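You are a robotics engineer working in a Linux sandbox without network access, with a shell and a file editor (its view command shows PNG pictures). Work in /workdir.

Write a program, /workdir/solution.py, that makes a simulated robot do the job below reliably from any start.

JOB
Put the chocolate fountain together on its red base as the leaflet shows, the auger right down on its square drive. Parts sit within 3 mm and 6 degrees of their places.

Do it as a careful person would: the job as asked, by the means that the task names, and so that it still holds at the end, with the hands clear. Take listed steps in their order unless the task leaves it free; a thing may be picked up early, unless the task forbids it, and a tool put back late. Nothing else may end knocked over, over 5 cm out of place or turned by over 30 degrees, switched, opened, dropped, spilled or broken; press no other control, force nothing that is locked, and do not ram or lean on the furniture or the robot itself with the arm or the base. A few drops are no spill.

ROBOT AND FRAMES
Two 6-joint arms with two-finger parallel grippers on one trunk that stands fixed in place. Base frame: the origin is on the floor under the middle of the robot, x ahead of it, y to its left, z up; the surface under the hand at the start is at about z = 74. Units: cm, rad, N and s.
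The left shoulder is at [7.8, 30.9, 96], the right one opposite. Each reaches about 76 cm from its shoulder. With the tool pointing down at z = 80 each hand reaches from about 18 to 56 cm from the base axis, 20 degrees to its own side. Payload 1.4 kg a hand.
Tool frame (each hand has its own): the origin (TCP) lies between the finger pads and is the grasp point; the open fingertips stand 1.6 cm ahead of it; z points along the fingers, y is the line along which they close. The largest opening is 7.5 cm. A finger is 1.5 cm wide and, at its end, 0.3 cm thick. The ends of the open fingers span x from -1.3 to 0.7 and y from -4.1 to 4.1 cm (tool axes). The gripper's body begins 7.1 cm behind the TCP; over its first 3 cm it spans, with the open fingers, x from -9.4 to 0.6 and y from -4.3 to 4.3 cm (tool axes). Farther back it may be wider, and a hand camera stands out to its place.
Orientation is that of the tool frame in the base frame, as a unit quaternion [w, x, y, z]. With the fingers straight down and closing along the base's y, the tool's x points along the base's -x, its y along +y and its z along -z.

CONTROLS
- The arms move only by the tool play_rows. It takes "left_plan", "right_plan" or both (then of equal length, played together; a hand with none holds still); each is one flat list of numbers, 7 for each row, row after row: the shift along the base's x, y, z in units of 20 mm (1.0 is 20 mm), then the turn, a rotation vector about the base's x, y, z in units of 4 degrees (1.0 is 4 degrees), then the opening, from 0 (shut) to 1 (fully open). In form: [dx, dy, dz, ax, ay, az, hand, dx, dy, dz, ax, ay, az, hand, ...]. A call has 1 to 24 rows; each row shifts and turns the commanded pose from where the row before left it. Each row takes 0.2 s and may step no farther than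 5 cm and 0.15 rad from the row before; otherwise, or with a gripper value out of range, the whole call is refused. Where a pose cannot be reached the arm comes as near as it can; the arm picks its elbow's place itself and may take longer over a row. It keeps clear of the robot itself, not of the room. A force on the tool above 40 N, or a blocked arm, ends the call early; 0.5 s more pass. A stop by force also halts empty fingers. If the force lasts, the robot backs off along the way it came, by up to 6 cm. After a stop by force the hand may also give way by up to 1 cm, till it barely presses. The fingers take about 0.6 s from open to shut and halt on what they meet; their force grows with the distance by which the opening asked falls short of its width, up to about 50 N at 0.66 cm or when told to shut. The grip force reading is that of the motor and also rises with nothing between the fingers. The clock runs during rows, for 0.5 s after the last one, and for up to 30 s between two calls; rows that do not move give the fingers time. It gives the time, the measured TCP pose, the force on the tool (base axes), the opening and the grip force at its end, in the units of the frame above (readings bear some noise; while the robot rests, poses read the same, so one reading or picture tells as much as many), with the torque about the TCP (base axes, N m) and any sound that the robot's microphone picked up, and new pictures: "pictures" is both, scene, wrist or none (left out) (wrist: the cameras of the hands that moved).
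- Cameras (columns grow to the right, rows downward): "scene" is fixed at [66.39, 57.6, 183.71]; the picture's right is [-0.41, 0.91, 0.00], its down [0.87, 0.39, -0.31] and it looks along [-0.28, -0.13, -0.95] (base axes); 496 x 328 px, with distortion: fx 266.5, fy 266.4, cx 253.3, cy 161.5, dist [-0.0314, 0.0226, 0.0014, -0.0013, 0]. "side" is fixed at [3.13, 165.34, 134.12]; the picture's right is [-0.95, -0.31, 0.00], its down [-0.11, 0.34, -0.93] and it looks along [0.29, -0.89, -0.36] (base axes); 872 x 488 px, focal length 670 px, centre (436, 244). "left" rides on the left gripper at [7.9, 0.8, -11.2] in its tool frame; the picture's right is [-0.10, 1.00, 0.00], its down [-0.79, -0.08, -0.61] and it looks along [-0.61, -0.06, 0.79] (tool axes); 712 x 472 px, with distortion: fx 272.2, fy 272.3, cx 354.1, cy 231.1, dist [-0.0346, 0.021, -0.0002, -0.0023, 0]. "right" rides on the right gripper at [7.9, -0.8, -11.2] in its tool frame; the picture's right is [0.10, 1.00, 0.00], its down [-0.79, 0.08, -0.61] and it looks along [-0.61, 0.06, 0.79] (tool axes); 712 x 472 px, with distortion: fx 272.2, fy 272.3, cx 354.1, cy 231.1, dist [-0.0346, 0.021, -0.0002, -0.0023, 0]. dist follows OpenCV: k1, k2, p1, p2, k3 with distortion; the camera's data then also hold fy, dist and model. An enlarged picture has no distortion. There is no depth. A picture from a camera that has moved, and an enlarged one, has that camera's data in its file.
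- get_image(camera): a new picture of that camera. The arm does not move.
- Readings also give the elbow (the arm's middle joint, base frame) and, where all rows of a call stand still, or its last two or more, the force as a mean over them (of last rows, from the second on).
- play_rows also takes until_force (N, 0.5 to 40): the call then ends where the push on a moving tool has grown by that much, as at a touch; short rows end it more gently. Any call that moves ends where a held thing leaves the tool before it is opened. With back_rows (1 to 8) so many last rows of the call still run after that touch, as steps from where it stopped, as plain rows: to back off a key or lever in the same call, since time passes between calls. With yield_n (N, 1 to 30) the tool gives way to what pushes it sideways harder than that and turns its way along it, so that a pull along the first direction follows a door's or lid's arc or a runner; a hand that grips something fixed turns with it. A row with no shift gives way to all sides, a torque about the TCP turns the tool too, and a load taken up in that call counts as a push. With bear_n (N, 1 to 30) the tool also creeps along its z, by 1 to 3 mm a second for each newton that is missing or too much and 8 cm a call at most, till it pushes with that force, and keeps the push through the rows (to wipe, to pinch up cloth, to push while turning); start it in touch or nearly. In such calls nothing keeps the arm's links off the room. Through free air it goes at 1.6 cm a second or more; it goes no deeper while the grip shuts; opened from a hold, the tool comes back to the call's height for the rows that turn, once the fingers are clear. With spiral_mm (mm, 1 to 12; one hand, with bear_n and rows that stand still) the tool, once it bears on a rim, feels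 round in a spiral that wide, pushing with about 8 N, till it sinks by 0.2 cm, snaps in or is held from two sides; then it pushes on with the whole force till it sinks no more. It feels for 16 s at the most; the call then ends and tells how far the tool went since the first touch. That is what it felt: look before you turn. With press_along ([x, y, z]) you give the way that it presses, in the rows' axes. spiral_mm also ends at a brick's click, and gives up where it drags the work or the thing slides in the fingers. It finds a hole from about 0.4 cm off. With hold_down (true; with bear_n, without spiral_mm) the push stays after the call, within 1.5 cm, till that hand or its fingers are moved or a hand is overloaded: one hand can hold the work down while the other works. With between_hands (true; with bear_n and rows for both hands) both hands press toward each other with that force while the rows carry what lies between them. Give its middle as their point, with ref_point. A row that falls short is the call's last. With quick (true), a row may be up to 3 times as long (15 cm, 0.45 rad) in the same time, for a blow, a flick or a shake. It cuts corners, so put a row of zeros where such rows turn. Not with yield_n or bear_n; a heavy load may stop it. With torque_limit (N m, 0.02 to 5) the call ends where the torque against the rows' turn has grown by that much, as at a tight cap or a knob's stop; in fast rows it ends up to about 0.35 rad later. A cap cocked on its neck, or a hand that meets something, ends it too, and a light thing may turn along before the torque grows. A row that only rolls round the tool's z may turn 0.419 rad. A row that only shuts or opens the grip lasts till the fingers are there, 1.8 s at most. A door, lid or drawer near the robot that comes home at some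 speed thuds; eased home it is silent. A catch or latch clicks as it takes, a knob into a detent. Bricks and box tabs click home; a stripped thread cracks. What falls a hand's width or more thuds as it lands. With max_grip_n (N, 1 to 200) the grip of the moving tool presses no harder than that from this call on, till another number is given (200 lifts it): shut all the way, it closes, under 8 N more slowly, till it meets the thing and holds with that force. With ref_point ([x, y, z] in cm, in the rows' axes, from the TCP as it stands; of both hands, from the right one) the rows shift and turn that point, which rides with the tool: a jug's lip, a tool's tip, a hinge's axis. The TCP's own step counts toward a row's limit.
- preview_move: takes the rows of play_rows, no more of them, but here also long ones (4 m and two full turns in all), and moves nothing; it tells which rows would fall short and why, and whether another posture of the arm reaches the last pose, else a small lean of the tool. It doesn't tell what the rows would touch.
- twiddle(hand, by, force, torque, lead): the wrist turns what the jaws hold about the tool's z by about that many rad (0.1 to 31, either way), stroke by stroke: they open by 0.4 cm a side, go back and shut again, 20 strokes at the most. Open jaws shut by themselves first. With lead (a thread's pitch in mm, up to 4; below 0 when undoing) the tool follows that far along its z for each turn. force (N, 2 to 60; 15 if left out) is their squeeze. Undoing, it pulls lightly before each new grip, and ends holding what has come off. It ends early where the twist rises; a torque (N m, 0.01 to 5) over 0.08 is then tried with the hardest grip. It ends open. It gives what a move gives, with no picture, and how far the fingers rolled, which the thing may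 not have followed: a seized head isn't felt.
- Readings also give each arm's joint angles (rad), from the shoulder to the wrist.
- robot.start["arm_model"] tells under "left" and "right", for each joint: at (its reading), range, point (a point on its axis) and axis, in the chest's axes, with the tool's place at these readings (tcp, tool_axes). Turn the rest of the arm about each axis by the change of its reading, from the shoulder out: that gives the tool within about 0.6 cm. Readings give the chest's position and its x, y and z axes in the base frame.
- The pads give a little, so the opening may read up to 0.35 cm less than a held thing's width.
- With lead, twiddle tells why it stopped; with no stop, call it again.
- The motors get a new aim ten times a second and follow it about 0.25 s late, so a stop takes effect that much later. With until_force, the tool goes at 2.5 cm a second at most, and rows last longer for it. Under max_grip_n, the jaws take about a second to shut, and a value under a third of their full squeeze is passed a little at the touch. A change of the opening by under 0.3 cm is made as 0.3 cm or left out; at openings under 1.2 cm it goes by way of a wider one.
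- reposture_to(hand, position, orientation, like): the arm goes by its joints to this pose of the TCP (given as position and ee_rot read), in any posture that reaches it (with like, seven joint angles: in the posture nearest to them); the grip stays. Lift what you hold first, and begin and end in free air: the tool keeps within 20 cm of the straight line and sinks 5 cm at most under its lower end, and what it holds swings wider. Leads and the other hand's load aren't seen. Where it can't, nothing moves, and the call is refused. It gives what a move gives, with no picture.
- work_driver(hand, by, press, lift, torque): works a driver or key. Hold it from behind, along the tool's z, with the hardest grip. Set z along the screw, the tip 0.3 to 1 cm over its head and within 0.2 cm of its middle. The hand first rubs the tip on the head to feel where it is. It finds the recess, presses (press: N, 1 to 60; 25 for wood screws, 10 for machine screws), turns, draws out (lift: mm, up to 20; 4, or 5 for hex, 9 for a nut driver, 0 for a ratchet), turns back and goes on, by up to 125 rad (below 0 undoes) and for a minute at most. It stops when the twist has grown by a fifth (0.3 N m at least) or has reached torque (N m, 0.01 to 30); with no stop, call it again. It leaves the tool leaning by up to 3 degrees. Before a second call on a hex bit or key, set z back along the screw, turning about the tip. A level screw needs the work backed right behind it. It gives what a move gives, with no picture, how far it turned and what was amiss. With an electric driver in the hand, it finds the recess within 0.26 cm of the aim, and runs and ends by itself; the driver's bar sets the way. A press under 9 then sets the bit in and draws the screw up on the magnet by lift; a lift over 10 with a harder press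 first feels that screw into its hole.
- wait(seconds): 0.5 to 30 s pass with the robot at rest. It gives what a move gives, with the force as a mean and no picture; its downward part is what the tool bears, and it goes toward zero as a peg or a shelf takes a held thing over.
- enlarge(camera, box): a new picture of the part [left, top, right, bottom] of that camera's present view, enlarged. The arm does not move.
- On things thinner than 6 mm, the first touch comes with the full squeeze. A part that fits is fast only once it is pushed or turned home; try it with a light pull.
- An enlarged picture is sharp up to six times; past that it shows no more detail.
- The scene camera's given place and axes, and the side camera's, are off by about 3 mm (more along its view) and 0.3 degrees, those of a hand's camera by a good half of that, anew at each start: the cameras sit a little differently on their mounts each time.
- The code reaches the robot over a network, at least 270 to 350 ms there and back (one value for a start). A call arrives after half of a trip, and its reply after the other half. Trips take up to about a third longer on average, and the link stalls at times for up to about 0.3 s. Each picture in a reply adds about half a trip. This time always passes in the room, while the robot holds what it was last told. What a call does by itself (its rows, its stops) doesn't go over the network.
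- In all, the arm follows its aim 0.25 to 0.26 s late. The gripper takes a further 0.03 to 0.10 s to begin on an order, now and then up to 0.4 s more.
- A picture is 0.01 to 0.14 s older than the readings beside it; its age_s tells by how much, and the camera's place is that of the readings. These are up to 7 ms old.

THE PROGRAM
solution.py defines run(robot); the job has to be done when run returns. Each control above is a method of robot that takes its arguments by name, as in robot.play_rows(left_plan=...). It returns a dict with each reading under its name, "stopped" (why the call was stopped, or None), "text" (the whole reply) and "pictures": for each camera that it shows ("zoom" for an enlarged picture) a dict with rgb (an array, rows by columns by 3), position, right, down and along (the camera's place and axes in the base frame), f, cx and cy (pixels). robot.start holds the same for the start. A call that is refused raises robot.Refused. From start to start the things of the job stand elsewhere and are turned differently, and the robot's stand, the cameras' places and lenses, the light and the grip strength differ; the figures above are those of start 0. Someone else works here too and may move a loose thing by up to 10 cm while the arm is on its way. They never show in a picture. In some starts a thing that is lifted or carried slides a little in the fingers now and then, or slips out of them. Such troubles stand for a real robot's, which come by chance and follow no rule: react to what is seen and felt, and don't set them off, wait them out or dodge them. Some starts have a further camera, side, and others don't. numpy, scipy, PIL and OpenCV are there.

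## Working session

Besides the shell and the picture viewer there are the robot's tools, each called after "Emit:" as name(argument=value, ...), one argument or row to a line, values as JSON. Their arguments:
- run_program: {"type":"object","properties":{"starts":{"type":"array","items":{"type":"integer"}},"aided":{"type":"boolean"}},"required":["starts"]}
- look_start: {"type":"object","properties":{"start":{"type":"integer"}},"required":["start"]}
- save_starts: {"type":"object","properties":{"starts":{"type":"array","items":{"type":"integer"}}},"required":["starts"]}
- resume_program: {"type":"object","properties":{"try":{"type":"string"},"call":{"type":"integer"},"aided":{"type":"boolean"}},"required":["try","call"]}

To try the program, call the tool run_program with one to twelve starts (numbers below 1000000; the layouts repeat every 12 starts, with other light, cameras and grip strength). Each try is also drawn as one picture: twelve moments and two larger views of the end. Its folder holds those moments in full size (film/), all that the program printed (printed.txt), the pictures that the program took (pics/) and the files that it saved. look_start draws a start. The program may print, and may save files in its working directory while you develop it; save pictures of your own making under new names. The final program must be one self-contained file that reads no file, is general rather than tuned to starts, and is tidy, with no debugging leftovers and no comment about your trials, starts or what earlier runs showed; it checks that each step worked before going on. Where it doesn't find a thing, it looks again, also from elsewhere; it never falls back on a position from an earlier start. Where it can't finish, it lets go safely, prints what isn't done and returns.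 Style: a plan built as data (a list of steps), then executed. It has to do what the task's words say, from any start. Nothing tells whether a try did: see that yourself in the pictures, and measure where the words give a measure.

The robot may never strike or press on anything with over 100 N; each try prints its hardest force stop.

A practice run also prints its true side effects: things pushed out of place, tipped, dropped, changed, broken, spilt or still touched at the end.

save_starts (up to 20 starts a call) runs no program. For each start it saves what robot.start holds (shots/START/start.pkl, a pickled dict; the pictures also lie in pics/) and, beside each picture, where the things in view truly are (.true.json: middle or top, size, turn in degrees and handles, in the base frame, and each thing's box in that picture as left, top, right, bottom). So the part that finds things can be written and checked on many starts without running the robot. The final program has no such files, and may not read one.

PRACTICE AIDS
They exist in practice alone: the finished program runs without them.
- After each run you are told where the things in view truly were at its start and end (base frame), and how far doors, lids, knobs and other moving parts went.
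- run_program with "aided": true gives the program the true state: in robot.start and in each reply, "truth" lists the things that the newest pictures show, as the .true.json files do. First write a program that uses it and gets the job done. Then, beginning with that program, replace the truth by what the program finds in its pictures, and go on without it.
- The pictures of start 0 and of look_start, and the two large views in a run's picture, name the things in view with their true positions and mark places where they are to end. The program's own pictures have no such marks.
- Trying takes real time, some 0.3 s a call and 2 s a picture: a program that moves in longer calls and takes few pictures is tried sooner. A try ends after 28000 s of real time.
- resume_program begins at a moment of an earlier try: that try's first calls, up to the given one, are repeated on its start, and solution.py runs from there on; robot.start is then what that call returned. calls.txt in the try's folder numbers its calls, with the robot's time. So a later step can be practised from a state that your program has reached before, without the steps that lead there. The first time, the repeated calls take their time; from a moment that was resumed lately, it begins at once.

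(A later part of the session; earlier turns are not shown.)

View /tmp/a.png

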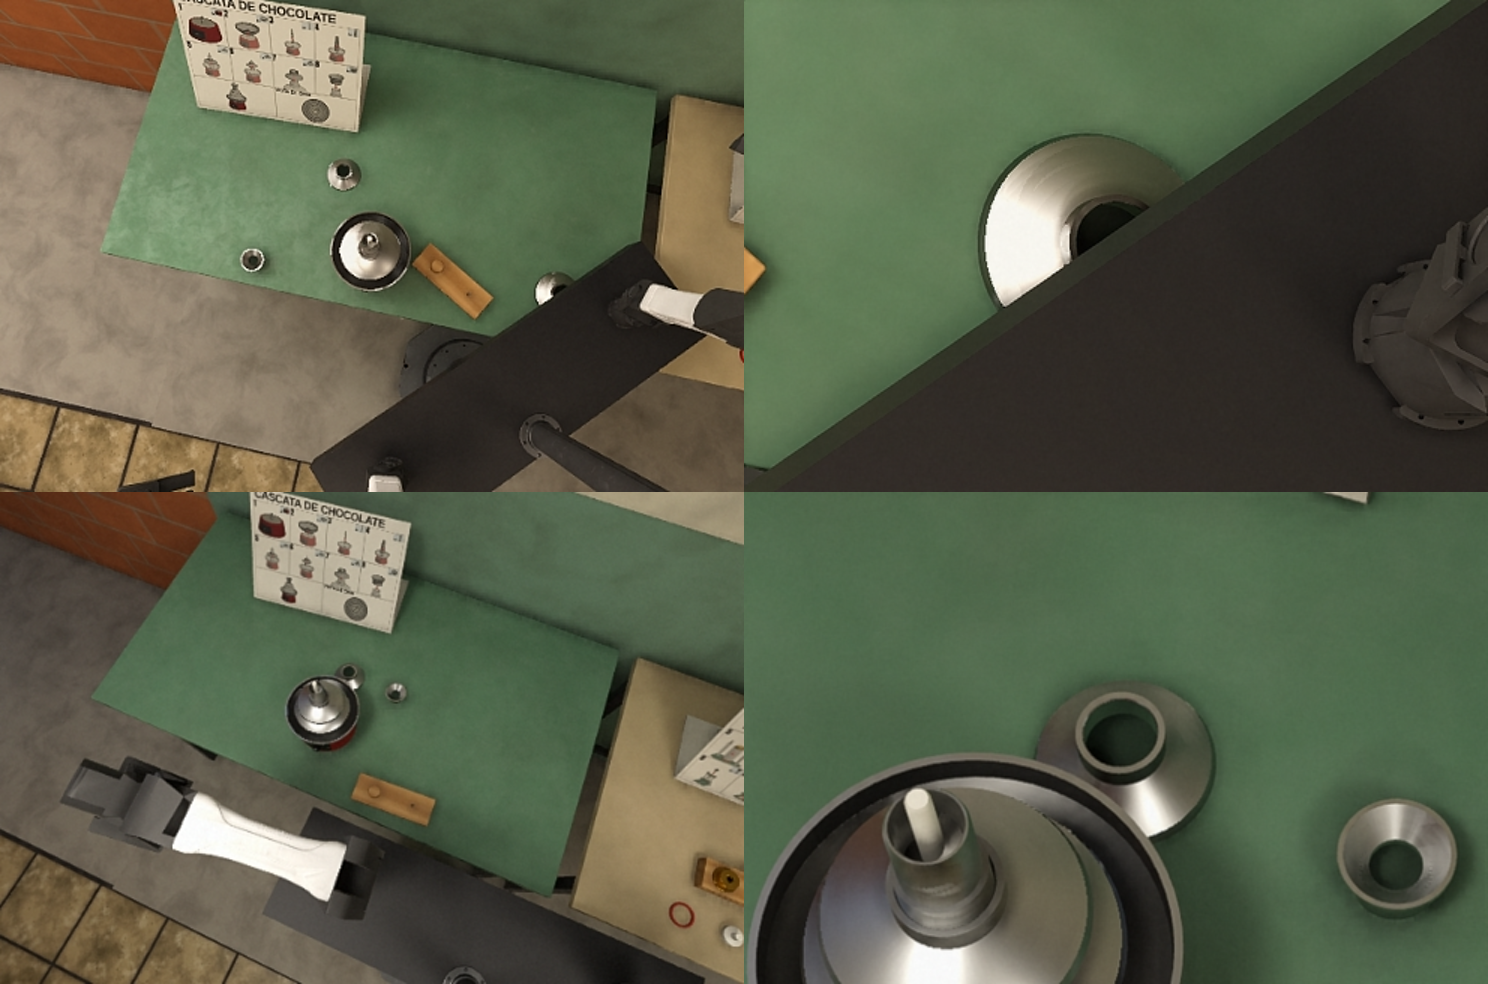

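```bash
cd /workdir; wc -l src/*.py; cat src/a_geometry.py src/b_shapes.py
```

```text
  106 src/a_geometry.py
  194 src/b_shapes.py
  309 src/c_vision.py
   77 src/d_chain.py
   51 src/d_plan.py
  235 src/e_arm.py
  262 src/f_planner.py
  319 src/g_world.py
  350 src/h_skills.py
   67 src/z_run.py
 1970 total
from collections import namedtuple
from contextlib import suppress
from copy import copy
from functools import cached_property, partial
from itertools import product

import cv2
import numpy as np
from scipy.sparse.csgraph import dijkstra
from scipy.spatial import ConvexHull
from scipy.spatial.transform import Rotation

UP = np.array([0.0, 0.0, 1.0])
DEG = np.pi / 180
TABLE = 74.0


# ---------------------------------------------------------------- geometry

def unit(v):
    return v / np.maximum(np.linalg.norm(v, axis=-1, keepdims=True), 1e-12)


def rot(v):
    """Matrix of a rotation vector."""
    return cv2.Rodrigues(np.asarray(v, float))[0]


def rotvec(R):
    return Rotation.from_matrix(R).as_rotvec()


def swing(a, b):
    """The smallest rotation that takes direction a to direction b."""
    axis = np.cross(a, b)
    return rot(unit(axis) * np.arctan2(np.linalg.norm(axis), a @ b))


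def wrap(angle, period=2 * np.pi):
    return (angle + period / 2) % period - period / 2


def pose(p=(0, 0, 0), R=None):
    T = np.eye(4)
    T[:3, 3] = p
    if R is not None:
        T[:3, :3] = R
    return T


def inv(T):
    return pose(-T[:3, :3].T @ T[:3, 3], T[:3, :3].T)


def apply(T, points):
    return np.asarray(points, float) @ T[:3, :3].T + T[:3, 3]


def apply_each(poses, points):
    return points @ poses[:, :3, :3].swapaxes(1, 2) + poses[:, None, :3, 3]


def about(point, R):
    """The motion that turns by R about a point."""
    return pose(point - R @ point, R)


def shifted(T, by):
    T = np.array(T)
    T[..., :3, 3] += by
    return T


def spun(angles):
    """Turns about the z axis, as poses."""
    return np.array([pose(R=rot(angle * UP)) for angle in np.atleast_1d(angles)])


def circle(radius, count=12):
    return radius * spun(np.arange(count) * 2 * np.pi / count)[:, :3, 0]


def twisted(twist, point):
    """The motion of a twist (a shift and a rotation vector) about a point."""
    return shifted(about(point, rot(twist[3:])), twist[:3])


def lever(point, pivot):
    """The matrix that restates a twist about a point as one about a pivot."""
    L = np.eye(6)
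    L[:3, 3:] = np.cross(np.eye(3), pivot - point).T
    return L


def spread(shift=0.0, turn=0.0):
    """The covariance of a twist, from standard deviations in cm and degrees."""
    return np.diag(np.r_[np.broadcast_to(shift, 3), np.broadcast_to(turn, 3) * DEG] ** 2)


def lean(T):
    """Angle between the z axis of a pose and the vertical."""
    return np.arccos(np.clip(T[2, 2], -1, 1))


def yaw(T):
    return np.arctan2(T[1, 0] - T[0, 1], T[0, 0] + T[1, 1])


# ------------------------------------------------------------------ shapes

class Shape:
    """A turned part: a closed profile of (radius, height, shows an edge)."""

    def __init__(self, profile):
        table = np.array(profile, float)
        self.r, self.z, self.crease = table[:, 0], table[:, 1], table[:, 2] > 0
        self.dr, self.dz = np.roll(self.r, -1) - self.r, np.roll(self.z, -1) - self.z
        self.radius, self.height = self.r.max(), self.z.max()

    def edges(self, eye, step):
        """Points and tangents of the rings and outlines that an eye might see."""
        points, tangents = [], []
        for r, z in zip(self.r[self.crease], self.z[self.crease]):
            a = np.linspace(0, 2 * np.pi, max(12, int(2 * np.pi * r / step)), endpoint=False)
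            points.append(np.c_[r * np.cos(a), r * np.sin(a), np.full(len(a), z)])
            tangents.append(np.c_[-np.sin(a), np.cos(a), 0 * a])
        off_axis, bearing = max(np.hypot(eye[0], eye[1]), 1e-6), np.arctan2(eye[1], eye[0])
        for r, z, dr, dz in zip(self.r, self.z, self.dr, self.dz):
            cosine = (dz * r - dr * (z - eye[2])) / (dz * off_axis) if dz > 0 else 2
            count = int(round(np.hypot(dr, dz) / step))
            if abs(cosine) < 1 and count:
                share = (np.arange(count)[:, None] + 0.5) / count
                for a in bearing + np.array([-1, 1]) * np.arccos(cosine):
                    line = np.array([dr * np.cos(a), dr * np.sin(a), dz])
                    points.append([r * np.cos(a), r * np.sin(a), z] + share * line)
                    tangents.append(np.tile(unit(line), (count, 1)))
        return np.vstack(points), np.vstack(tangents)

    def hides(self, eye, points):
        """Which points the part covers, as seen from the eye."""
        hidden = np.zeros(len(points), bool)
        way = unit(eye - points)
        reach = np.linalg.norm(eye - points, axis=1)
        middle = np.array([0, 0, self.height / 2]) - points
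        along = np.clip((middle * way).sum(1), 0, reach)
        near = (np.linalg.norm(middle - along[:, None] * way, axis=1)
                < np.hypot(self.radius, self.height / 2) + 0.1)
        q, d, reach = points[near], way[near], reach[near, None]
        dd, qd, qq = ((u[:, :2] * v[:, :2]).sum(1)[:, None] for u, v in ((d, d), (q, d), (q, q)))
        level = self.dz * self.r - self.dr * self.z
        u, v = level + self.dr * q[:, 2:], self.dr * d[:, 2:]
        a, b, c = self.dz ** 2 * dd - v * v, self.dz ** 2 * qd - u * v, self.dz ** 2 * qq - u * u
        a = np.where(abs(a) < 1e-12, 1e-12, a)
        square = b * b - a * c
        root = np.sqrt(np.maximum(square, 0))
        for t in ((-b - root) / a, (-b + root) / a):
            r, z = np.sqrt(np.maximum(dd * t * t + 2 * qd * t + qq, 0)), q[:, 2:] + t * d[:, 2:]
            share = (((r - self.r) * self.dr + (z - self.z) * self.dz)
                     / (self.dr ** 2 + self.dz ** 2))
            hidden[near] |= ((square > -1e-9) & (t > 0.06) & (t < reach) & (share >= 0)
                             & (share <= 1)
                             & (abs(self.dz * r - self.dr * z - level) < 1e-3)).any(1)
        return hidden

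    def distance(self, points):
        r = np.hypot(points[:, :1], points[:, 1:2]) - self.r
        z = points[:, 2:] - self.z
        share = np.clip((r * self.dr + z * self.dz) / (self.dr ** 2 + self.dz ** 2), 0, 1)
        return np.hypot(r - share * self.dr, z - share * self.dz).min(1)


class Solid:
    """A convex body, given by its corners."""

    def __init__(self, corners):
        self.planes = ConvexHull(corners).equations + [0, 0, 0, 0.02]

    def hides(self, eye, points):
        start = self.planes[:, :3] @ eye + self.planes[:, 3]
        slope = (points - eye) @ self.planes[:, :3].T
        share = -start / np.where(abs(slope) < 1e-9, 1e-9, slope)
        enter = np.where(slope < 0, share, 0).max(1)
        leave = np.where(slope >= 0, share, 1).min(1)
        return np.maximum(enter, 0) < np.minimum(leave, 1)

    def distance(self, points):
        return (points @ self.planes[:, :3].T + self.planes[:, 3]).max(1)


class Post(Solid):
    """A post with four sides, through levels of (half length, half width, height)."""

    def __init__(self, levels):
        rings = np.array([[(x, y, z), (-x, y, z), (-x, -y, z), (x, -y, z)] for x, y, z in levels])
        super().__init__(rings.reshape(-1, 3))
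        self.lines = [*zip(rings.reshape(-1, 3), np.roll(rings, 1, 1).reshape(-1, 3)),
                      *zip(rings[:-1].reshape(-1, 3), rings[1:].reshape(-1, 3))]
        self.radius, self.height = np.hypot(*rings[0, 0, :2]), rings[-1, 0, 2]

    def edges(self, eye, step):
        points, tangents = [], []
        for a, b in self.lines:
            count = int(round(np.linalg.norm(b - a) / step))
            points.append(a + (np.arange(count)[:, None] + 0.5) / max(count, 1) * (b - a))
            tangents.append(np.tile(unit(b - a), (count, 1)))
        return np.vstack(points), np.vstack(tangents)


class Flight:
    """The winding blade of a screw."""

    def __init__(self, radius, bottom, pitch, turns, thickness):
        self.radius, self.bottom, self.pitch = radius, bottom, pitch
        self.turns, self.thickness = turns, thickness
        self.height = bottom + pitch * turns

    def edges(self, eye, step):
        turn = np.linspace(0, self.turns, int(2 * np.pi * self.radius * self.turns / step / 2))
        a = 2 * np.pi * turn
        rim = np.c_[self.radius * np.cos(a), self.radius * np.sin(a),
                    self.bottom + self.pitch * turn]
        way = unit(np.c_[-rim[:, 1], rim[:, 0], np.full(len(a), self.pitch / 2 / np.pi)])
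        return (np.vstack([rim + self.thickness / 2 * UP, rim - self.thickness / 2 * UP]),
                np.vstack([way, way]))

    def hides(self, eye, points):
        q = points[:, None] + unit(eye - points)[:, None] * np.arange(0.08, 4, 0.12)[:, None]
        rise = (q[..., 2] - self.bottom) / self.pitch
        off = wrap(rise - np.arctan2(q[..., 1], q[..., 0]) / (2 * np.pi), 1)
        return ((np.hypot(q[..., 0], q[..., 1]) < self.radius - 0.02)
                & (abs(off) * self.pitch < 0.42 * self.thickness)
                & (rise - off > 0) & (rise - off < self.turns)).any(1)


class Balls:
    """Some balls that stand for an arm."""

    def __init__(self, centres, radii):
        self.centres, self.radii = centres, radii

    def hides(self, eye, points):
        way, out = unit(points - eye), self.centres - eye
        along = way @ out.T
        return (((out ** 2).sum(1) - along ** 2 < self.radii ** 2) & (along > 0)
                & (along < np.linalg.norm(points - eye, axis=1)[:, None])).any(1)


class Group:
    """Several shapes as one."""

    def __init__(self, *pieces):
        self.pieces = pieces
        self.radius = max(piece.radius for piece in pieces)
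        self.height = max(piece.height for piece in pieces)

    def edges(self, eye, step):
        return [np.vstack(both) for both in zip(*(p.edges(eye, step) for p in self.pieces))]

    def hides(self, eye, points):
        return np.any([piece.hides(eye, points) for piece in self.pieces], 0)


def tier(rim, collar, bulge):
    return Shape([(rim - 0.3, 0, 0), (rim, 0, 1), (rim - 0.2, 0.5, 1),
                  ((rim + collar) / 2, bulge, 0), (collar, 2.0, 1), (collar, 3.2, 1),
                  (collar - 0.3, 3.2, 1), (collar - 0.3, 1.7, 0)])


SHAPES = {
    "base": Shape([(0, 0, 0), (7.3, 0, 0), (7.3, 0.4, 0), (7.65, 0.5, 0), (7.65, 1.0, 0),
                   (6.65, 6.1, 0), (6.45, 6.65, 0), (6.0, 6.95, 0), (5.6, 7.0, 1),
                   (0.75, 7.0, 1), (0.75, 8.55, 0), (0.6, 8.7, 0), (0, 8.7, 0)]),
    "bowl": Shape([(0.8, 0, 0), (5.25, 0, 1), (8.97, 2.85, 1), (8.97, 4.1, 1), (8.62, 4.1, 1),
                   (8.62, 2.72, 1), (5.2, 0.4, 1), (1.65, 0.4, 1), (1.65, 1.65, 1),
                   (1.5, 1.8, 1), (0.8, 1.8, 1)]),
    "tower": Shape([(1.85, 0, 0), (2.4, 0, 1), (2.4, 5.6, 1), (2.15, 5.7, 0), (2.15, 8.75, 1),
                    (1.9, 8.85, 0), (1.9, 11.8, 1), (1.65, 11.9, 0), (1.65, 15.3, 0),
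                    (1.58, 15.4, 1), (1.44, 15.4, 1), (1.44, 1.8, 0), (1.75, 1.6, 0)]),
    "large": tier(6.7, 2.55, 1.6),
    "middle": tier(5.5, 2.3, 1.37),
    "small": tier(4.3, 2.05, 1.2),
    "crown": Shape([(1.75, 0, 0), (2.05, 0, 1), (2.05, 1.1, 1), (2.7, 2.7, 1), (2.45, 2.7, 1),
                    (1.25, 1.5, 1), (1.25, 1.1, 0), (1.75, 1.1, 0)]),
    "auger": Group(Post([(0.8, 0.8, 0), (0.8, 0.8, 1.45)]),
                   Shape([(0, 1.45, 0), (1.0, 1.45, 1), (1.0, 1.75, 1), (0.52, 1.75, 0),
                          (0.52, 16.3, 0), (0.44, 16.4, 1), (0, 16.4, 0)]),
                   Flight(1.2, 2.4, 2.1, 5, 0.2)),
    "drive": Post([(0.4, 0.4, 0.05), (0.4, 0.4, 1.0), (0.16, 0.16, 1.48)]),
    "board": Post([(9.93, 3.43, 0.95), (9.93, 3.43, 1.0)]),
}

# The room that each thing takes up; the base's includes its knob, wherever that points.
BULK = {
    **SHAPES,
    "base": Shape([(0, 0, 0), (7.7, 0, 0), (9.2, 2, 0), (9.2, 4.6, 0), (6.2, 7, 0), (0.75, 7, 0),
                   (0.75, 8.7, 0), (0, 8.7, 0)]),
    "auger": Shape([(0, 0, 0), (1.2, 0, 0), (1.2, 13, 0), (0.52, 13, 0), (0.52, 16.4, 0),
                    (0, 16.4, 0)]),
    "board": Post([(10, 3.5, 0), (10, 3.5, 1.0), (7, 1.8, 2.6)]),
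}
```

```bash
cd /workdir; cat src/c_vision.py
```

```text
# ------------------------------------------------------------------ vision

def gripper_solids(width):
    """The pieces of a gripper that block its camera's view, in the tool's frame."""
    half = width / 2
    corners = [(0.8, 0.45, 1.75), (-0.9, 0.45, 1.75), (0.8, 2.65, -5.9), (-6.5, 2.65, -5.9)]
    fingers = [Solid([(x, side * (half + y), z) for x, thick, z in corners for y in (-0.08, thick)])
               for side in (-1, 1)]
    body = Solid([(x, y, z) for x in (-9.4, 0.8) for y in (-5, 5) for z in (-20, -5.85)])
    rail = Solid([(x, y, z) for x in (-9.4, 0.8) for y in (-half - 2.7, half + 2.7)
                  for z in (-7.5, -5.85)])
    return fingers + [body, rail]


def camera_pose(picture):
    axes = np.array([picture["right"], picture["down"], picture["along"]], float).T
    return pose(picture["position"], Rotation.from_matrix(axes).as_matrix())


class View:
    """A picture without distortion, with the camera's pose and what rides in front of it."""

    BINS = 8

    def __init__(self, picture):
        self.pose, self.riders = camera_pose(picture), []
        self.f = float(picture["f"])
        self.centre = np.array([picture["cx"], picture["cy"]], float) - 0.5
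        image = picture["rgb"].astype(np.float32)
        self.size = np.array(image.shape[1::-1])
        valid = np.ones(image.shape[:2], np.float32)
        if picture.get("dist") is not None:
            (cx, cy), f = self.centre, self.f
            source = np.array([[f, 0, cx], [0, picture.get("fy", f), cy], [0, 0, 1]])
            target = np.array([[f, 0, cx], [0, f, cy], [0, 0, 1]])
            maps = cv2.initUndistortRectifyMap(source, np.array(picture["dist"], float), None,
                                               target, tuple(map(int, self.size)), cv2.CV_32FC1)
            image = cv2.remap(image, *maps, cv2.INTER_CUBIC, borderMode=cv2.BORDER_REPLICATE)
            valid = cv2.remap(valid, *maps, cv2.INTER_LINEAR)
        self.valid = cv2.erode((valid > 0.9).astype(np.uint8), np.ones((5, 5), np.uint8),
                               borderValue=0) > 0
        self.image = cv2.GaussianBlur(16 * np.sqrt(np.clip(image, 0, 255) + 12), (0, 0), 0.6)
        across = np.linalg.norm(self.image[:, 2:] - self.image[:, :-2], axis=2)
        self.grain = 1.2 + 0.75 * float(np.percentile(across, 40))

    @property
    def eye(self):
        return self.pose[:3, 3]

    def project(self, points):
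        q = (np.asarray(points, float) - self.eye) @ self.pose[:3, :3]
        return self.centre + self.f * q[..., :2] / np.maximum(q[..., 2:], 1e-3)

    def pixel(self, points):
        """Row and column of the nearest pixel to each point."""
        at = np.round(np.clip(self.project(points), 0, self.size - 1)).astype(int)
        return at[..., 1], at[..., 0]

    def shows(self, points):
        return self.valid[self.pixel(points)] & ((points - self.eye) @ self.pose[:3, 2] > 1)

    def plain(self, points, others):
        """Which points are in the picture and covered by none of some placed parts."""
        keep = self.shows(points)
        for shape, T in [*others, *((s, self.pose @ T) for s, T in self.riders)]:
            if keep.any():
                back = inv(T)
                keep[keep] = ~shape.hides(apply(back, self.eye), apply(back, points[keep]))
        return keep

    def uncovered(self, others):
        """A mask of the pixels that are well clear of some placed parts."""
        pixels = np.dstack(np.meshgrid(*(np.arange(1, size, 3) for size in self.size)))
        rays = np.dstack([(pixels - self.centre) / self.f, np.ones(pixels.shape[:2])])
        mask = self.plain(apply(self.pose, 200 * rays.reshape(-1, 3)), others)
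        mask = cv2.resize(mask.reshape(rays.shape[:2]).astype(np.uint8), self.valid.shape[::-1])
        return cv2.erode(mask, np.ones((5, 5), np.uint8))

    def tints(self, points):
        """Which points show the table's green, and which the brown of wood."""
        red, green, blue = np.moveaxis(self.image[self.pixel(points)], -1, 0)
        return (green > red + 1) & (green > blue + 1), (red > green + 8) & (green > blue + 8)

    def bins(self, normals):
        angles = np.arctan2(normals[:, 1], normals[:, 0])
        return np.round(angles / np.pi * self.BINS).astype(int) % self.BINS

    @cached_property
    def edge_maps(self):
        """For each direction, how clearly an edge runs across it at each pixel (0 to 1)."""
        smooth = cv2.GaussianBlur(self.image, (0, 0), 0.8)
        gx, gy = (cv2.Sobel(smooth, -1, *order) / 4 for order in ((1, 0), (0, 1)))
        xx, xy, yy = (gx * gx).sum(2), (gx * gy).sum(2), (gy * gy).sum(2)
        angles = (np.arange(self.BINS) * np.pi / self.BINS).astype(np.float32)
        power = [np.sqrt(np.maximum(c * c * xx + 2 * c * s * xy + s * s * yy, 0))
                 for c, s in zip(np.cos(angles), np.sin(angles))]
        maps = []
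        for k in range(self.BINS):
            clear = np.maximum(power[k] - 1.6 * power[(k + self.BINS // 2) % self.BINS], 0)
            clear = clear * clear / (clear * clear + (2 * self.grain) ** 2) * self.valid
            maps.append(cv2.GaussianBlur(clear.astype(np.float32), (0, 0), 0.9))
        return np.array(maps)

    @cached_property
    def loose_maps(self):
        """The same, forgiving a pixel's error."""
        return np.array([cv2.dilate(plane, np.ones((3, 3), np.uint8)) for plane in self.edge_maps])

    def find_edges(self, pixels, normals, reach):
        """Offsets and weights of the edges along each normal."""
        steps = np.arange(-reach - 1.5, reach + 1.6, 0.5)
        tangents = normals[:, ::-1] * [1, -1]
        line = pixels[:, None] + steps[None, :, None] * normals[:, None]
        profile = sum(cv2.remap(self.image, (line + k * tangents[:, None]).astype(np.float32),
                                None, cv2.INTER_LINEAR, borderMode=cv2.BORDER_REPLICATE)
                      for k in (-1.3, 0, 1.3)) / 3
        slope = np.linalg.norm(profile[:, 3:] - profile[:, :-3], axis=2)
        left, mid, right = slope[:, :-2], slope[:, 1:-1], slope[:, 2:]
        peak = (mid > left) & (mid >= right)
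        offsets = (steps[1:-4] + 0.75
                   + 0.25 * (left - right) / np.minimum(left + right - 2 * mid, -1e-6) * peak)
        return offsets, peak * mid ** 3 / (mid ** 3 + (1.6 * self.grain) ** 3)


def outline(view, parts, others=(), most=600):
    """Points and tangents of those edges of some placed parts that are in plain view."""
    points, tangents = [], []
    for shape, T in parts:
        eye = apply(inv(T), view.eye)
        distance = np.linalg.norm(eye - [0, 0, shape.height / 2])
        p, t = shape.edges(eye, max(0.04, 3 * distance / view.f))
        points.append(apply(T, p))
        tangents.append(t @ T[:3, :3].T)
    points, tangents = np.vstack(points), np.vstack(tangents)
    keep = np.flatnonzero(view.shows(points))
    keep = keep[::1 + len(keep) // (2 * most)]
    keep = keep[view.plain(points[keep], [*parts, *others])]
    return points[keep], tangents[keep]


def in_picture(view, points, tangents):
    """Pixels and normals of an outline."""
    pixels = view.project(points)
    return pixels, unit(view.project(points + 0.01 * tangents) - pixels)[:, ::-1] * [1, -1]


def best_shifts(view, pixels, normals, reach, count):
    """The picture shifts under which an outline lies best on the picture's edges."""
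    side = 2 * reach + 1
    total = np.zeros((side, side), np.float32)
    for (x, y), k in zip(np.round(pixels).astype(int) - reach, view.bins(normals)):
        patch = view.edge_maps[k, max(y, 0):max(y + side, 0), max(x, 0):max(x + side, 0)]
        top, left = max(-y, 0), max(-x, 0)
        total[top:top + patch.shape[0], left:left + patch.shape[1]] += patch
    ys, xs = np.nonzero(total >= cv2.dilate(total, np.ones((5, 5), np.uint8)))
    order = np.argsort(-total[ys, xs])[:count]
    return [(total[ys[i], xs[i]] / len(pixels), np.array([xs[i], ys[i]]) - reach) for i in order]


class Fit:
    """The rigid motion that lays the edges of some placed parts on a picture's edges.

    The motion is a twist about the first part's origin, and the prior is its covariance.
    Support is the share of the outline that the picture bears out.
    """

    FEWEST = 15

    def __init__(self, view, parts, prior, others=()):
        self.view, self.start, self.others = view, list(parts), list(others)
        self.pivot = self.start[0][1][:3, 3]
        self.prior = self.doubt = prior + 1e-10 * np.eye(6)
        self.stiffness = np.linalg.inv(self.prior)
        self.twist, self.support, self.count = np.zeros(6), 0.0, 0

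    @property
    def motion(self):
        return twisted(self.twist, self.pivot)

    @property
    def parts(self):
        motion = self.motion
        return [(shape, motion @ T) for shape, T in self.start]

    @property
    def pose(self):
        return self.motion @ self.start[0][1]

    @property
    def merit(self):
        surprise = self.twist @ self.stiffness @ self.twist
        return self.support * min(1, self.count / 40) - 0.003 * surprise

    def slopes(self, points):
        """Derivative of each point's pixel by the twist."""
        view = self.view
        q = (points - view.eye) @ view.pose[:3, :3]
        by_shift = view.f / q[:, 2, None, None] * (
            view.pose[:3, :2].T - (q[:, :2] / q[:, 2:])[:, :, None] * view.pose[:3, 2])
        arm = points - self.pivot - self.twist[:3]
        return np.concatenate([by_shift, np.cross(arm[:, None], by_shift)], 2)

    def pull(self, points, normals, pixels, weigh):
        """Move the outline toward the edges that weigh() chooses beside some pixels."""
        own = apply(inv(self.motion), points)
        for _ in range(4):
            moved = apply(self.motion, own)
            gap, weight = weigh(((pixels - self.view.project(moved)) * normals).sum(1))
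            slope = np.einsum("ni,nij->nj", normals, self.slopes(moved))
            weighted = slope.T * weight * min(1.0, 120 / len(points))
            self.doubt = np.linalg.inv(weighted @ slope + self.stiffness)
            self.twist = self.twist + self.doubt @ (weighted @ gap - self.stiffness @ self.twist)

    def refine(self, widths=(2.5, 1.6, 1.0, 0.7)):
        for width in widths:
            points, tangents = outline(self.view, self.parts, self.others)
            self.count, self.support = len(points), 0.0
            if self.count < self.FEWEST:
                break
            pixels, normals = in_picture(self.view, points, tangents)
            offsets, strength = self.view.find_edges(pixels, normals, np.ceil(2.5 * width))

            def weigh(moved):
                gaps = offsets + moved[:, None]
                liking = strength * np.exp(-0.5 * (gaps / width) ** 2)
                best = np.arange(len(gaps)), liking.argmax(1)
                self.support = float(liking[best].mean())
                return gaps[best], liking[best] / width ** 2

            self.pull(points, normals, pixels, weigh)
        return self

    def search(self, tries=3):
        """Look for the parts all over the prior's spread, then refine."""
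        view, seeds = self.view, []
        points, _ = outline(view, self.parts, self.others, most=150)
        if len(points) < self.FEWEST:
            return self
        slope = self.slopes(points)
        middle = slope.mean(0)
        scatter = middle @ self.prior @ middle.T
        reach = int(np.clip(3 * np.sqrt(np.linalg.eigvalsh(scatter)[-1]), 3, 150))
        gain = self.prior @ middle.T @ np.linalg.inv(scatter + 1e-6 * np.eye(2))
        values, vectors = np.linalg.eigh(self.prior - gain @ middle @ self.prior)
        root = vectors * np.sqrt(np.maximum(values, 0))
        _, blur, ways = np.linalg.svd(slope.reshape(-1, 6) @ root / np.sqrt(len(points)),
                                      full_matrices=False)
        ranges = [np.linspace(-2, 2, 2 * int(min(most, b / 1.2)) + 1) * (b >= 1.2)
                  for b, most in zip(blur, (4, 2))]
        for a, b in product(*ranges):
            self.twist = root @ (a * ways[0] + b * ways[1])
            points, tangents = outline(view, self.parts, self.others, most=150)
            if len(points) >= self.FEWEST:
                pixels, normals = in_picture(view, points, tangents)
                seeds += [(score, self.twist, points, normals, pixels + shift)
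                          for score, shift in best_shifts(view, pixels, normals, reach, 2)]
        self.twist = np.zeros(6)
        best = copy(self).refine()
        for _, twist, *outlined in sorted(seeds, key=lambda seed: -seed[0])[:tries]:
            trial = copy(self)
            trial.twist = twist
            trial.pull(*outlined, lambda gap: (gap, np.full(len(gap), 0.2)))
            best = max(best, trial.refine(), key=lambda fit: fit.merit)
        return best


def table_spots(view, centre, reach):
    """Points of the table round a centre, a few pixels apart."""
    ticks = np.arange(-reach, reach, 2.6 * np.linalg.norm(view.eye - [*centre[:2], TABLE]) / view.f)
    spots = np.array([(*centre[:2] + way, TABLE) for way in product(ticks, ticks)])
    return spots[view.shows(spots)]


def scan(view, maps, parts, spots):
    """Slide the middle of some parts over spots: (score, shift) of each cell's best place."""
    shape, T = parts[0]
    shifts = (spots - apply(T, shape.height / 2 * UP)) * [1, 1, 0]
    side = 0.12 * np.linalg.norm(view.eye - spots.mean(0))
    patches, cells = (np.floor(spots * count / side) @ [1000, 1, 0] for count in (1, 3))
    found = []
    for patch in np.unique(patches):
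        near = shifts[patches == patch]
        shift = near.mean(0)
        points, tangents = outline(view, [(s, shifted(T, shift)) for s, T in parts], most=70)
        if len(points) >= Fit.FEWEST:
            bins = view.bins(in_picture(view, points, tangents)[1])
            at = view.pixel(points + (near - shift)[:, None])
            scores = maps[(bins, *at)].sum(1) / (len(points) + 5)
            order = np.argsort(-scores)
            best = order[np.unique(cells[patches == patch][order], return_index=True)[1]]
            found += zip(scores[best], near[best])
    return found


def scan_for_board(view, spots):
    """(score, pose) of the places where a board's worth of wood has green all round it."""
    spots = spots[view.tints(spots + UP)[1]][:, None]
    inside = [(x, y, 1) for x in np.linspace(-9, 9, 7) for y in (-2.6, 2.6)]
    around = [(x, y, 0) for x, y in [*product((-8, -3, 3, 8), (-4.9, 4.9)),
                                     *product((-11.4, 11.4), (-2, 2))]]
    found = []
    for turn in spun(np.arange(0, 180, 4) * DEG) if len(spots) else ():
        scores = (view.tints(spots + apply(turn, inside))[1].mean(1)
                  * view.tints(spots + apply(turn, around))[0].mean(1))
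        if scores.max() > 0.35:
            found.append((scores.max(), shifted(turn, spots[scores.argmax(), 0])))
    return found
```

```bash
cd /workdir; cat src/g_world.py
```

```text
# -------------------------------------------------------- what is where

# The ways in which each thing may rest, in groups that are tried one after the other, and by
# how much its height and its turn may differ when it stands.
RESTS = {
    "base": [UPRIGHT], "bowl": [UPRIGHT], "large": [UPRIGHT], "middle": [UPRIGHT],
    "small": [UPRIGHT], "board": [()],
    "auger": [shifted(spun(np.arange(0, 360, 45) * DEG), UP),
              np.vstack([lying("auger", 6) @ turn for turn in spun(TURNS[::12])])],
    "tower": [shifted(UPRIGHT, 0.5 * UP), lying("tower", 6)],
    "crown": [UPRIGHT, [pose(2.7 * UP, rot([0, np.pi, 0]))], lying("crown", 15)],
}
HEIGHT_DOUBT = {"tower": 0.5, "auger": 0.05}
YAW_DOUBT = {"board": 3, "auger": 15, "drive": 5}
GOOD, SURE = 0.5, 0.72
WHOLE_TABLE = np.array([52.0, 20, TABLE]), 72


def twirl(name, T, share=1.0):
    """The doubt about a thing's turn round its own axis."""
    twist = np.r_[0, 0, 0, T[:3, 2]] * YAW_DOUBT.get(name, 0) * DEG * share
    return np.outer(twist, twist)


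def looseness(name, T, askew=False):
    """The doubt about a thing that rests on the table or, if askew, partly on something else."""
    standing = lean(T) < 0.5
    return (spread([0.5, 0.5, HEIGHT_DOUBT.get(name, 0.02) if standing else 0.03],
                   [0.1, 0.1, 0.1 if standing or lean(T) > 3 else 3])
            + twirl(name, T) + askew * spread(0.7, 6))


class World:
    """The things' poses and the arms' errors, kept together in one Kalman filter."""

    def __init__(self, robot):
        self.robot, self.chance = robot, np.random.default_rng(0)
        self.arms = [Arm(robot, side) for side in ("left", "right")]
        self.poses, self.fountain, self.missing, self.ground = {}, ["base"], list(RESTS), None
        self.slots, size = {}, 0
        for key in [*self.arms, *SHAPES]:
            count = Arm.ERRORS if key in self.arms else 6
            self.slots[key], size = np.arange(size, size + count), size + count
        self.doubt = np.zeros((size, size))
        for arm in self.arms:
            self.forget(arm, arm.first_doubt())

    def forget(self, key, doubt, follows=None):
        """Give something a fresh doubt, added to that of the thing it stands on, if any."""
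        slot = self.slots[key]
        source = slot if follows is None else self.slots[follows]
        carry = np.diag([1, 1, 1, 0, 0, 0]) if follows else np.zeros((len(slot), len(slot)))
        self.doubt[slot] = carry @ self.doubt[source]
        self.doubt[:, slot] = self.doubt[:, source] @ carry
        self.doubt[np.ix_(slot, slot)] += doubt

    def put(self, name, T, doubt=None):
        """Note that a thing rests somewhere, loose."""
        self.poses[name] = T
        self.forget(name, looseness(name, T) if doubt is None else doubt)

    def fix(self, name, T):
        """Note that a part is fitted on the base."""
        self.poses[name] = T
        self.fountain += [name] * (name not in self.fountain)
        self.forget(name, spread([0.07, 0.07, 0.05], [0.3, 0.3, YAW_DOUBT.get(name, 0.1)]), "base")

    def remove(self, name):
        self.poses.pop(name, None)
        self.fountain = [fitted for fitted in self.fountain if fitted != name]

    def lose(self, name, last):
        """Note that a thing has to be sought, and reckon with it under its last place."""
        self.missing += [name] * (name not in self.missing)
        if name not in self.poses:
            self.put(name, pose([*middle_of(name, last)[:2], TABLE]))

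    def others(self, *names):
        return [(SHAPES[name], T) for name, T in self.poses.items() if name not in names]

    def group(self, name):
        """A thing with what is fitted on it."""
        return self.fountain if name == "base" else [name]

    # The hand cameras.

    def hand_view(self, arm):
        view = View(self.robot.get_image(camera=arm.side)["pictures"][arm.side])
        view.pose = arm.tool @ arm.mount
        view.riders = [(solid, inv(arm.mount)) for solid in gripper_solids(arm.width)]
        return view

    def drift(self, arm):
        """Allow for the hand's error changing as it moves, and for things being nudged."""
        keep, slot = np.exp(-arm.travel / 0.5), self.slots[arm][Arm.DRIFT]
        arm.errors[Arm.DRIFT] *= keep
        arm.travel = 0.0
        self.doubt[slot] *= keep
        self.doubt[:, slot] *= keep
        self.doubt[np.ix_(slot, slot)] += (1 - keep ** 2) * DRIFT
        for name, axis in product(self.poses, (0, 1)):
            slot = [self.slots[each][axis] for each in self.group(name)]
            self.doubt[np.ix_(slot, slot)] += 0.015 ** 2

    def predict(self, arm, view, name):
        """A fit that starts where a thing should show, and that twist's slopes by the state."""
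        T = self.poses[name]
        slopes = np.zeros((6, len(self.doubt)))
        slopes[:, self.slots[name]], slopes[:, self.slots[arm]] = np.eye(6), -arm.slopes(T[:3, 3])
        sight = T[:3, 3] + SHAPES[name].height / 2 * T[:3, 2] - view.eye
        unmodelled = spread(0.02 + 0.001 * np.linalg.norm(sight), 0.3)
        unmodelled[:3, :3] += np.outer(sight, sight) * 0.005 ** 2
        return Fit(view, [(SHAPES[name], T)], slopes @ self.doubt @ slopes.T + unmodelled,
                   self.others(name)), slopes

    def absorb(self, arm, fit, slopes):
        """Correct the whole state by one thing's fit."""
        gain = self.doubt @ slopes.T @ fit.stiffness
        change = gain @ fit.twist
        self.doubt = self.doubt - gain @ (fit.prior - fit.doubt) @ gain.T
        self.doubt = (self.doubt + self.doubt.T) / 2
        for each in self.arms:
            each.errors += change[self.slots[each]]
        for name, T in self.poses.items():
            self.poses[name] = twisted(change[self.slots[name]], T[:3, 3]) @ T
        fit.view.pose = arm.tool @ arm.mount

    def observe(self, arm, view, name):
        """Fit a thing where it should show, or close by if it was nudged, and learn from that."""
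        fit, slopes = self.predict(arm, view, name)
        fit = fit.search()
        if fit.merit < SURE - 0.1 and fit.count > 100 and name not in self.fountain:
            doubt = looseness(name, self.poses[name], askew=lean(self.poses[name]) > 0.5)
            wide = Fit(view, fit.start, fit.prior + doubt, fit.others).search()
            if wide.merit > max(GOOD, fit.merit + 0.1):
                self.doubt[np.ix_(*[self.slots[name]] * 2)] += doubt
                fit = wide
        if fit.merit > 0.9 * GOOD:
            self.absorb(arm, fit, slopes)
        return fit

    def check_hold(self, arm, view):
        """Find the held part in the hand, seeking ever farther if it seems to have slid."""
        tool, shape, T = arm.tool, SHAPES[arm.load], arm.held
        axes = lever(tool[:3, 3], T[:3, 3]) @ np.kron(np.eye(2), tool[:3, :3])
        rocking = 8 if arm.grip.width < 1 else 2
        firm, slid = (axes @ spread(*doubt) @ axes.T + twirl(arm.load, T, 0.15) for doubt in (
            ([0.12, 0.1, 0.12], [1, 1.5, 1]), ([0.4, 0.2, 0.4], [rocking, 5, 2])))
        best = Fit(view, [(shape, T)], firm, self.others()).search()

        def better(start, prior):
            fit = Fit(view, [(shape, start)], prior, self.others()).search()
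            gains = fit.support > best.support + 0.04 and fit.count > 0.7 * best.count
            return fit if gains else best

        for sunk in (0, 0, 1, 2, 3, 0, 0.5, 1.5, 2.5, 0, 1, 2):
            if best.support < 0.65:
                nearby = twisted(self.chance.multivariate_normal(np.zeros(6), slid / 2), T[:3, 3])
                best = better(nearby @ shifted(T, -sunk * UP), slid)
                best = better(best.pose, firm)
        if best.support > 0.8 * GOOD:
            arm.hold = inv(tool) @ best.pose
        view.riders.append((shape, inv(arm.mount) @ arm.hold))
        return best

    def look(self, arm):
        """Take a picture with a hand's camera and learn from it; gives it and each thing's fit."""
        arm.rest()
        self.drift(arm)
        view = self.hand_view(arm)
        fits = {arm.load: self.check_hold(arm, view)} if arm.load else {}
        sizes = {name: len(outline(view, [(SHAPES[name], T)], self.others(name))[0])
                 for name, T in self.poses.items()
                 if name not in self.missing and np.linalg.norm(T[:3, 3] - view.eye) < 55}
        for name in sorted(sizes, key=sizes.get, reverse=True):
            if sizes[name] >= 25:
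                fits[name] = self.observe(arm, view, name)
        return view, fits

    # Searching.

    def scene_view(self):
        view = View(self.robot.get_image(camera="scene")["pictures"]["scene"])
        for arm in self.arms:
            (centres,), radii = arm.balls(arm.tool[None], arm.width)
            upper = np.linspace(centres[-1], arm.chain.hub, 6)
            view.riders.append((Balls(np.vstack([centres, upper]), np.r_[radii, [4.3] * 6] + 0.5),
                                inv(view.pose)))
        return view

    def enlarged(self, camera, view, parts, border):
        """A close view of some placed parts through a camera that has taken a view."""
        pixels = view.project([apply(T, z * UP) + (shape.radius + border) * np.array([x, y, 0])
                               for shape, T in parts for z in (0, shape.height)
                               for x, y in product((-1, 1), repeat=2)])
        share = np.clip((np.ptp(pixels, axis=0) / view.size).max(), 1 / 6, 1)
        corner = np.clip((pixels.min(0) + pixels.max(0) - share * view.size) / 2, 0,
                         (1 - share) * view.size)
        box = [int(v) for v in (*corner, *(corner + share * view.size))]
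        close = View(self.robot.enlarge(camera=camera, box=box)["pictures"]["zoom"])
        close.pose, close.riders = view.pose, view.riders
        return close

    def is_free(self, name, T):
        """Whether a thing could be at a pose, for all the things known."""
        middle = middle_of(name, T)
        for other, P in self.poses.items():
            if other not in (*self.group(name), *self.missing) and "board" not in (name, other):
                gap = np.hypot(*(middle_of(other, P) - middle)[:2])
                if gap < 0.75 * (SHAPES[name].radius + SHAPES[other].radius):
                    return False
        return min(np.linalg.norm(middle - arm.chain.hub) for arm in self.arms) < 86

    def bare(self, view, points):
        """Which points show the table or lie under the board."""
        bare = view.tints(points)[0]
        if "board" in self.poses:
            bare |= (abs(apply(inv(self.poses["board"]), points)[..., :2]) < [10.5, 4]).all(-1)
        return bare

    def halo(self, view, parts, others):
        """The share of bare table round a thing; a drawing on the leaflet has little."""
        shape, T = parts[0]
        axis = apply(T, np.linspace(0, shape.height, 3)[:, None] * UP) * [1, 1, 0] + TABLE * UP
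        ring = np.vstack(axis[:, None] + circle(shape.radius + 1.5))
        ring = ring[view.plain(ring, parts + others)]
        return self.bare(view, ring).mean() if len(ring) > 8 else 1

    def unexplained(self, view, names):
        """A mask of the pixels that the things known, but for some, do not account for."""
        known = {n: T for n, T in self.poses.items() if n not in (*names, *self.missing)}
        board = known.pop("board", None)
        clear = view.uncovered([(SHAPES[name], T) for name, T in known.items()])
        if board is not None:
            rim = view.project(apply(board, SHAPES["board"].lines[4:8])[:, 0])
            cv2.polylines(clear, [np.clip(rim, -9999, 9999).round().astype(np.int32)], True, 0, 5)
        return clear

    def leads(self, name, view, centre, reach):
        """For each way of resting, rough fits at the likeliest places of a thing near a point."""
        names = self.group(name)
        own = [(SHAPES[n], inv(self.poses[name]) @ self.poses[n] if n != name else np.eye(4))
               for n in names]
        others, clear = self.others(*names, *self.missing), self.unexplained(view, names)
        spots = table_spots(view, centre, reach)
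        spots = spots[(spots[:, 0] > 15) & (not self.ground or self.ground.distance(spots) < 25)]
        rings = spots[:, None] + circle(SHAPES[name].radius + 2)
        spots = spots[(self.bare(view, rings) | (clear[view.pixel(rings)] == 0)).mean(1) > 0.3]
        maps = np.where(clear, view.loose_maps, 0.3)

        def placed(T):
            return [(shape, T @ P) for shape, P in own]

        def distinct(ranked, count):
            kept = []
            for score, T in sorted(ranked, key=lambda entry: -entry[0]):
                if len(kept) < count and self.is_free(name, T) and all(
                        np.linalg.norm(middle_of(name, T) - middle_of(name, P)) > 2.5
                        or T[:3, 2] @ P[:3, 2] < 0.9 for _, P in kept):
                    kept.append((score, T))
            return kept

        for rests in RESTS[name] if len(spots) else ():
            seeds = scan_for_board(view, spots) if name == "board" else []
            for rest in (shifted(rest, TABLE * UP) for rest in rests):
                seeds += [(score, shifted(rest, shift))
                          for score, shift in scan(view, maps, placed(rest), spots)]
            seeds = [(score + 0.25 * min(self.halo(view, placed(T), others), 0.8), T)
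                     for score, T in distinct(seeds, 80)]
            fits = [Fit(view, placed(T), looseness(name, T), others).refine()
                    for _, T in distinct(seeds, 24)]
            ranked = [(fit.merit + 0.35 * self.halo(view, fit.parts, others)
                       + 0.15 * clear[view.pixel(outline(view, fit.parts)[0])].mean(), fit.pose)
                      for fit in fits if fit.count]
            yield [Fit(view, placed(T), looseness(name, T), others) for _, T in distinct(ranked, 5)]

    def hunt(self, name, camera, view, centre, reach, askew=False):
        """Seek a thing on the table near a point, checking the likeliest places close up."""
        best, credit = None, GOOD
        for leads in self.leads(name, view, centre, reach):
            for lead in leads:
                close = self.enlarged(camera, view, lead.parts, 2.5) if camera else view
                for loose in (0, 1) if askew else (0,):
                    prior = looseness(name, lead.pose, loose)
                    fit = Fit(close, lead.parts, prior, lead.others).search()
                    doubt = 0.5 * max(0.6 - self.halo(view, fit.parts, fit.others), 0) + 0.1 * loose
                    if fit.merit - doubt > credit:
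                        best, credit = fit, fit.merit - doubt
                if best and best.view is close and credit > SURE - 0.1:
                    break
            if credit > SURE:
                break
        return best

    def adopt(self, name, fit):
        """Take on the pose of a thing that was found, and of what is fitted on it."""
        self.put(name, fit.pose, fit.prior)
        for fitted, (_, T) in list(zip(self.group(name), fit.parts))[1:]:
            self.fix(fitted, T)
        self.missing = [other for other in self.missing if other != name]

    def survey(self, camera, view, askew=False):
        """Seek the missing things in a camera's view, first where each is most likely."""
        for name in self.missing:
            hint = self.poses.get(name, self.poses.get("board") if name == "auger" else None)
            for place in ([] if hint is None else [(hint[:3, 3], 14)]) + [WHOLE_TABLE]:
                fit = self.hunt(name, camera, view, *place, askew)
                if fit:
                    self.adopt(name, fit)
                    break

    def read_turn(self, arm, view, name, T, turns, doubt):
        """The best fit of a thing, turned by any of some angles, in a hand's close view."""
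        close = self.enlarged(arm.side, view, [(SHAPES[name], T)], 1.5)
        return max((Fit(close, [(SHAPES[name], T @ turn)], doubt + twirl(name, T),
                        self.others(name, "base")).search() for turn in spun(turns)),
                   key=lambda fit: fit.merit)
```

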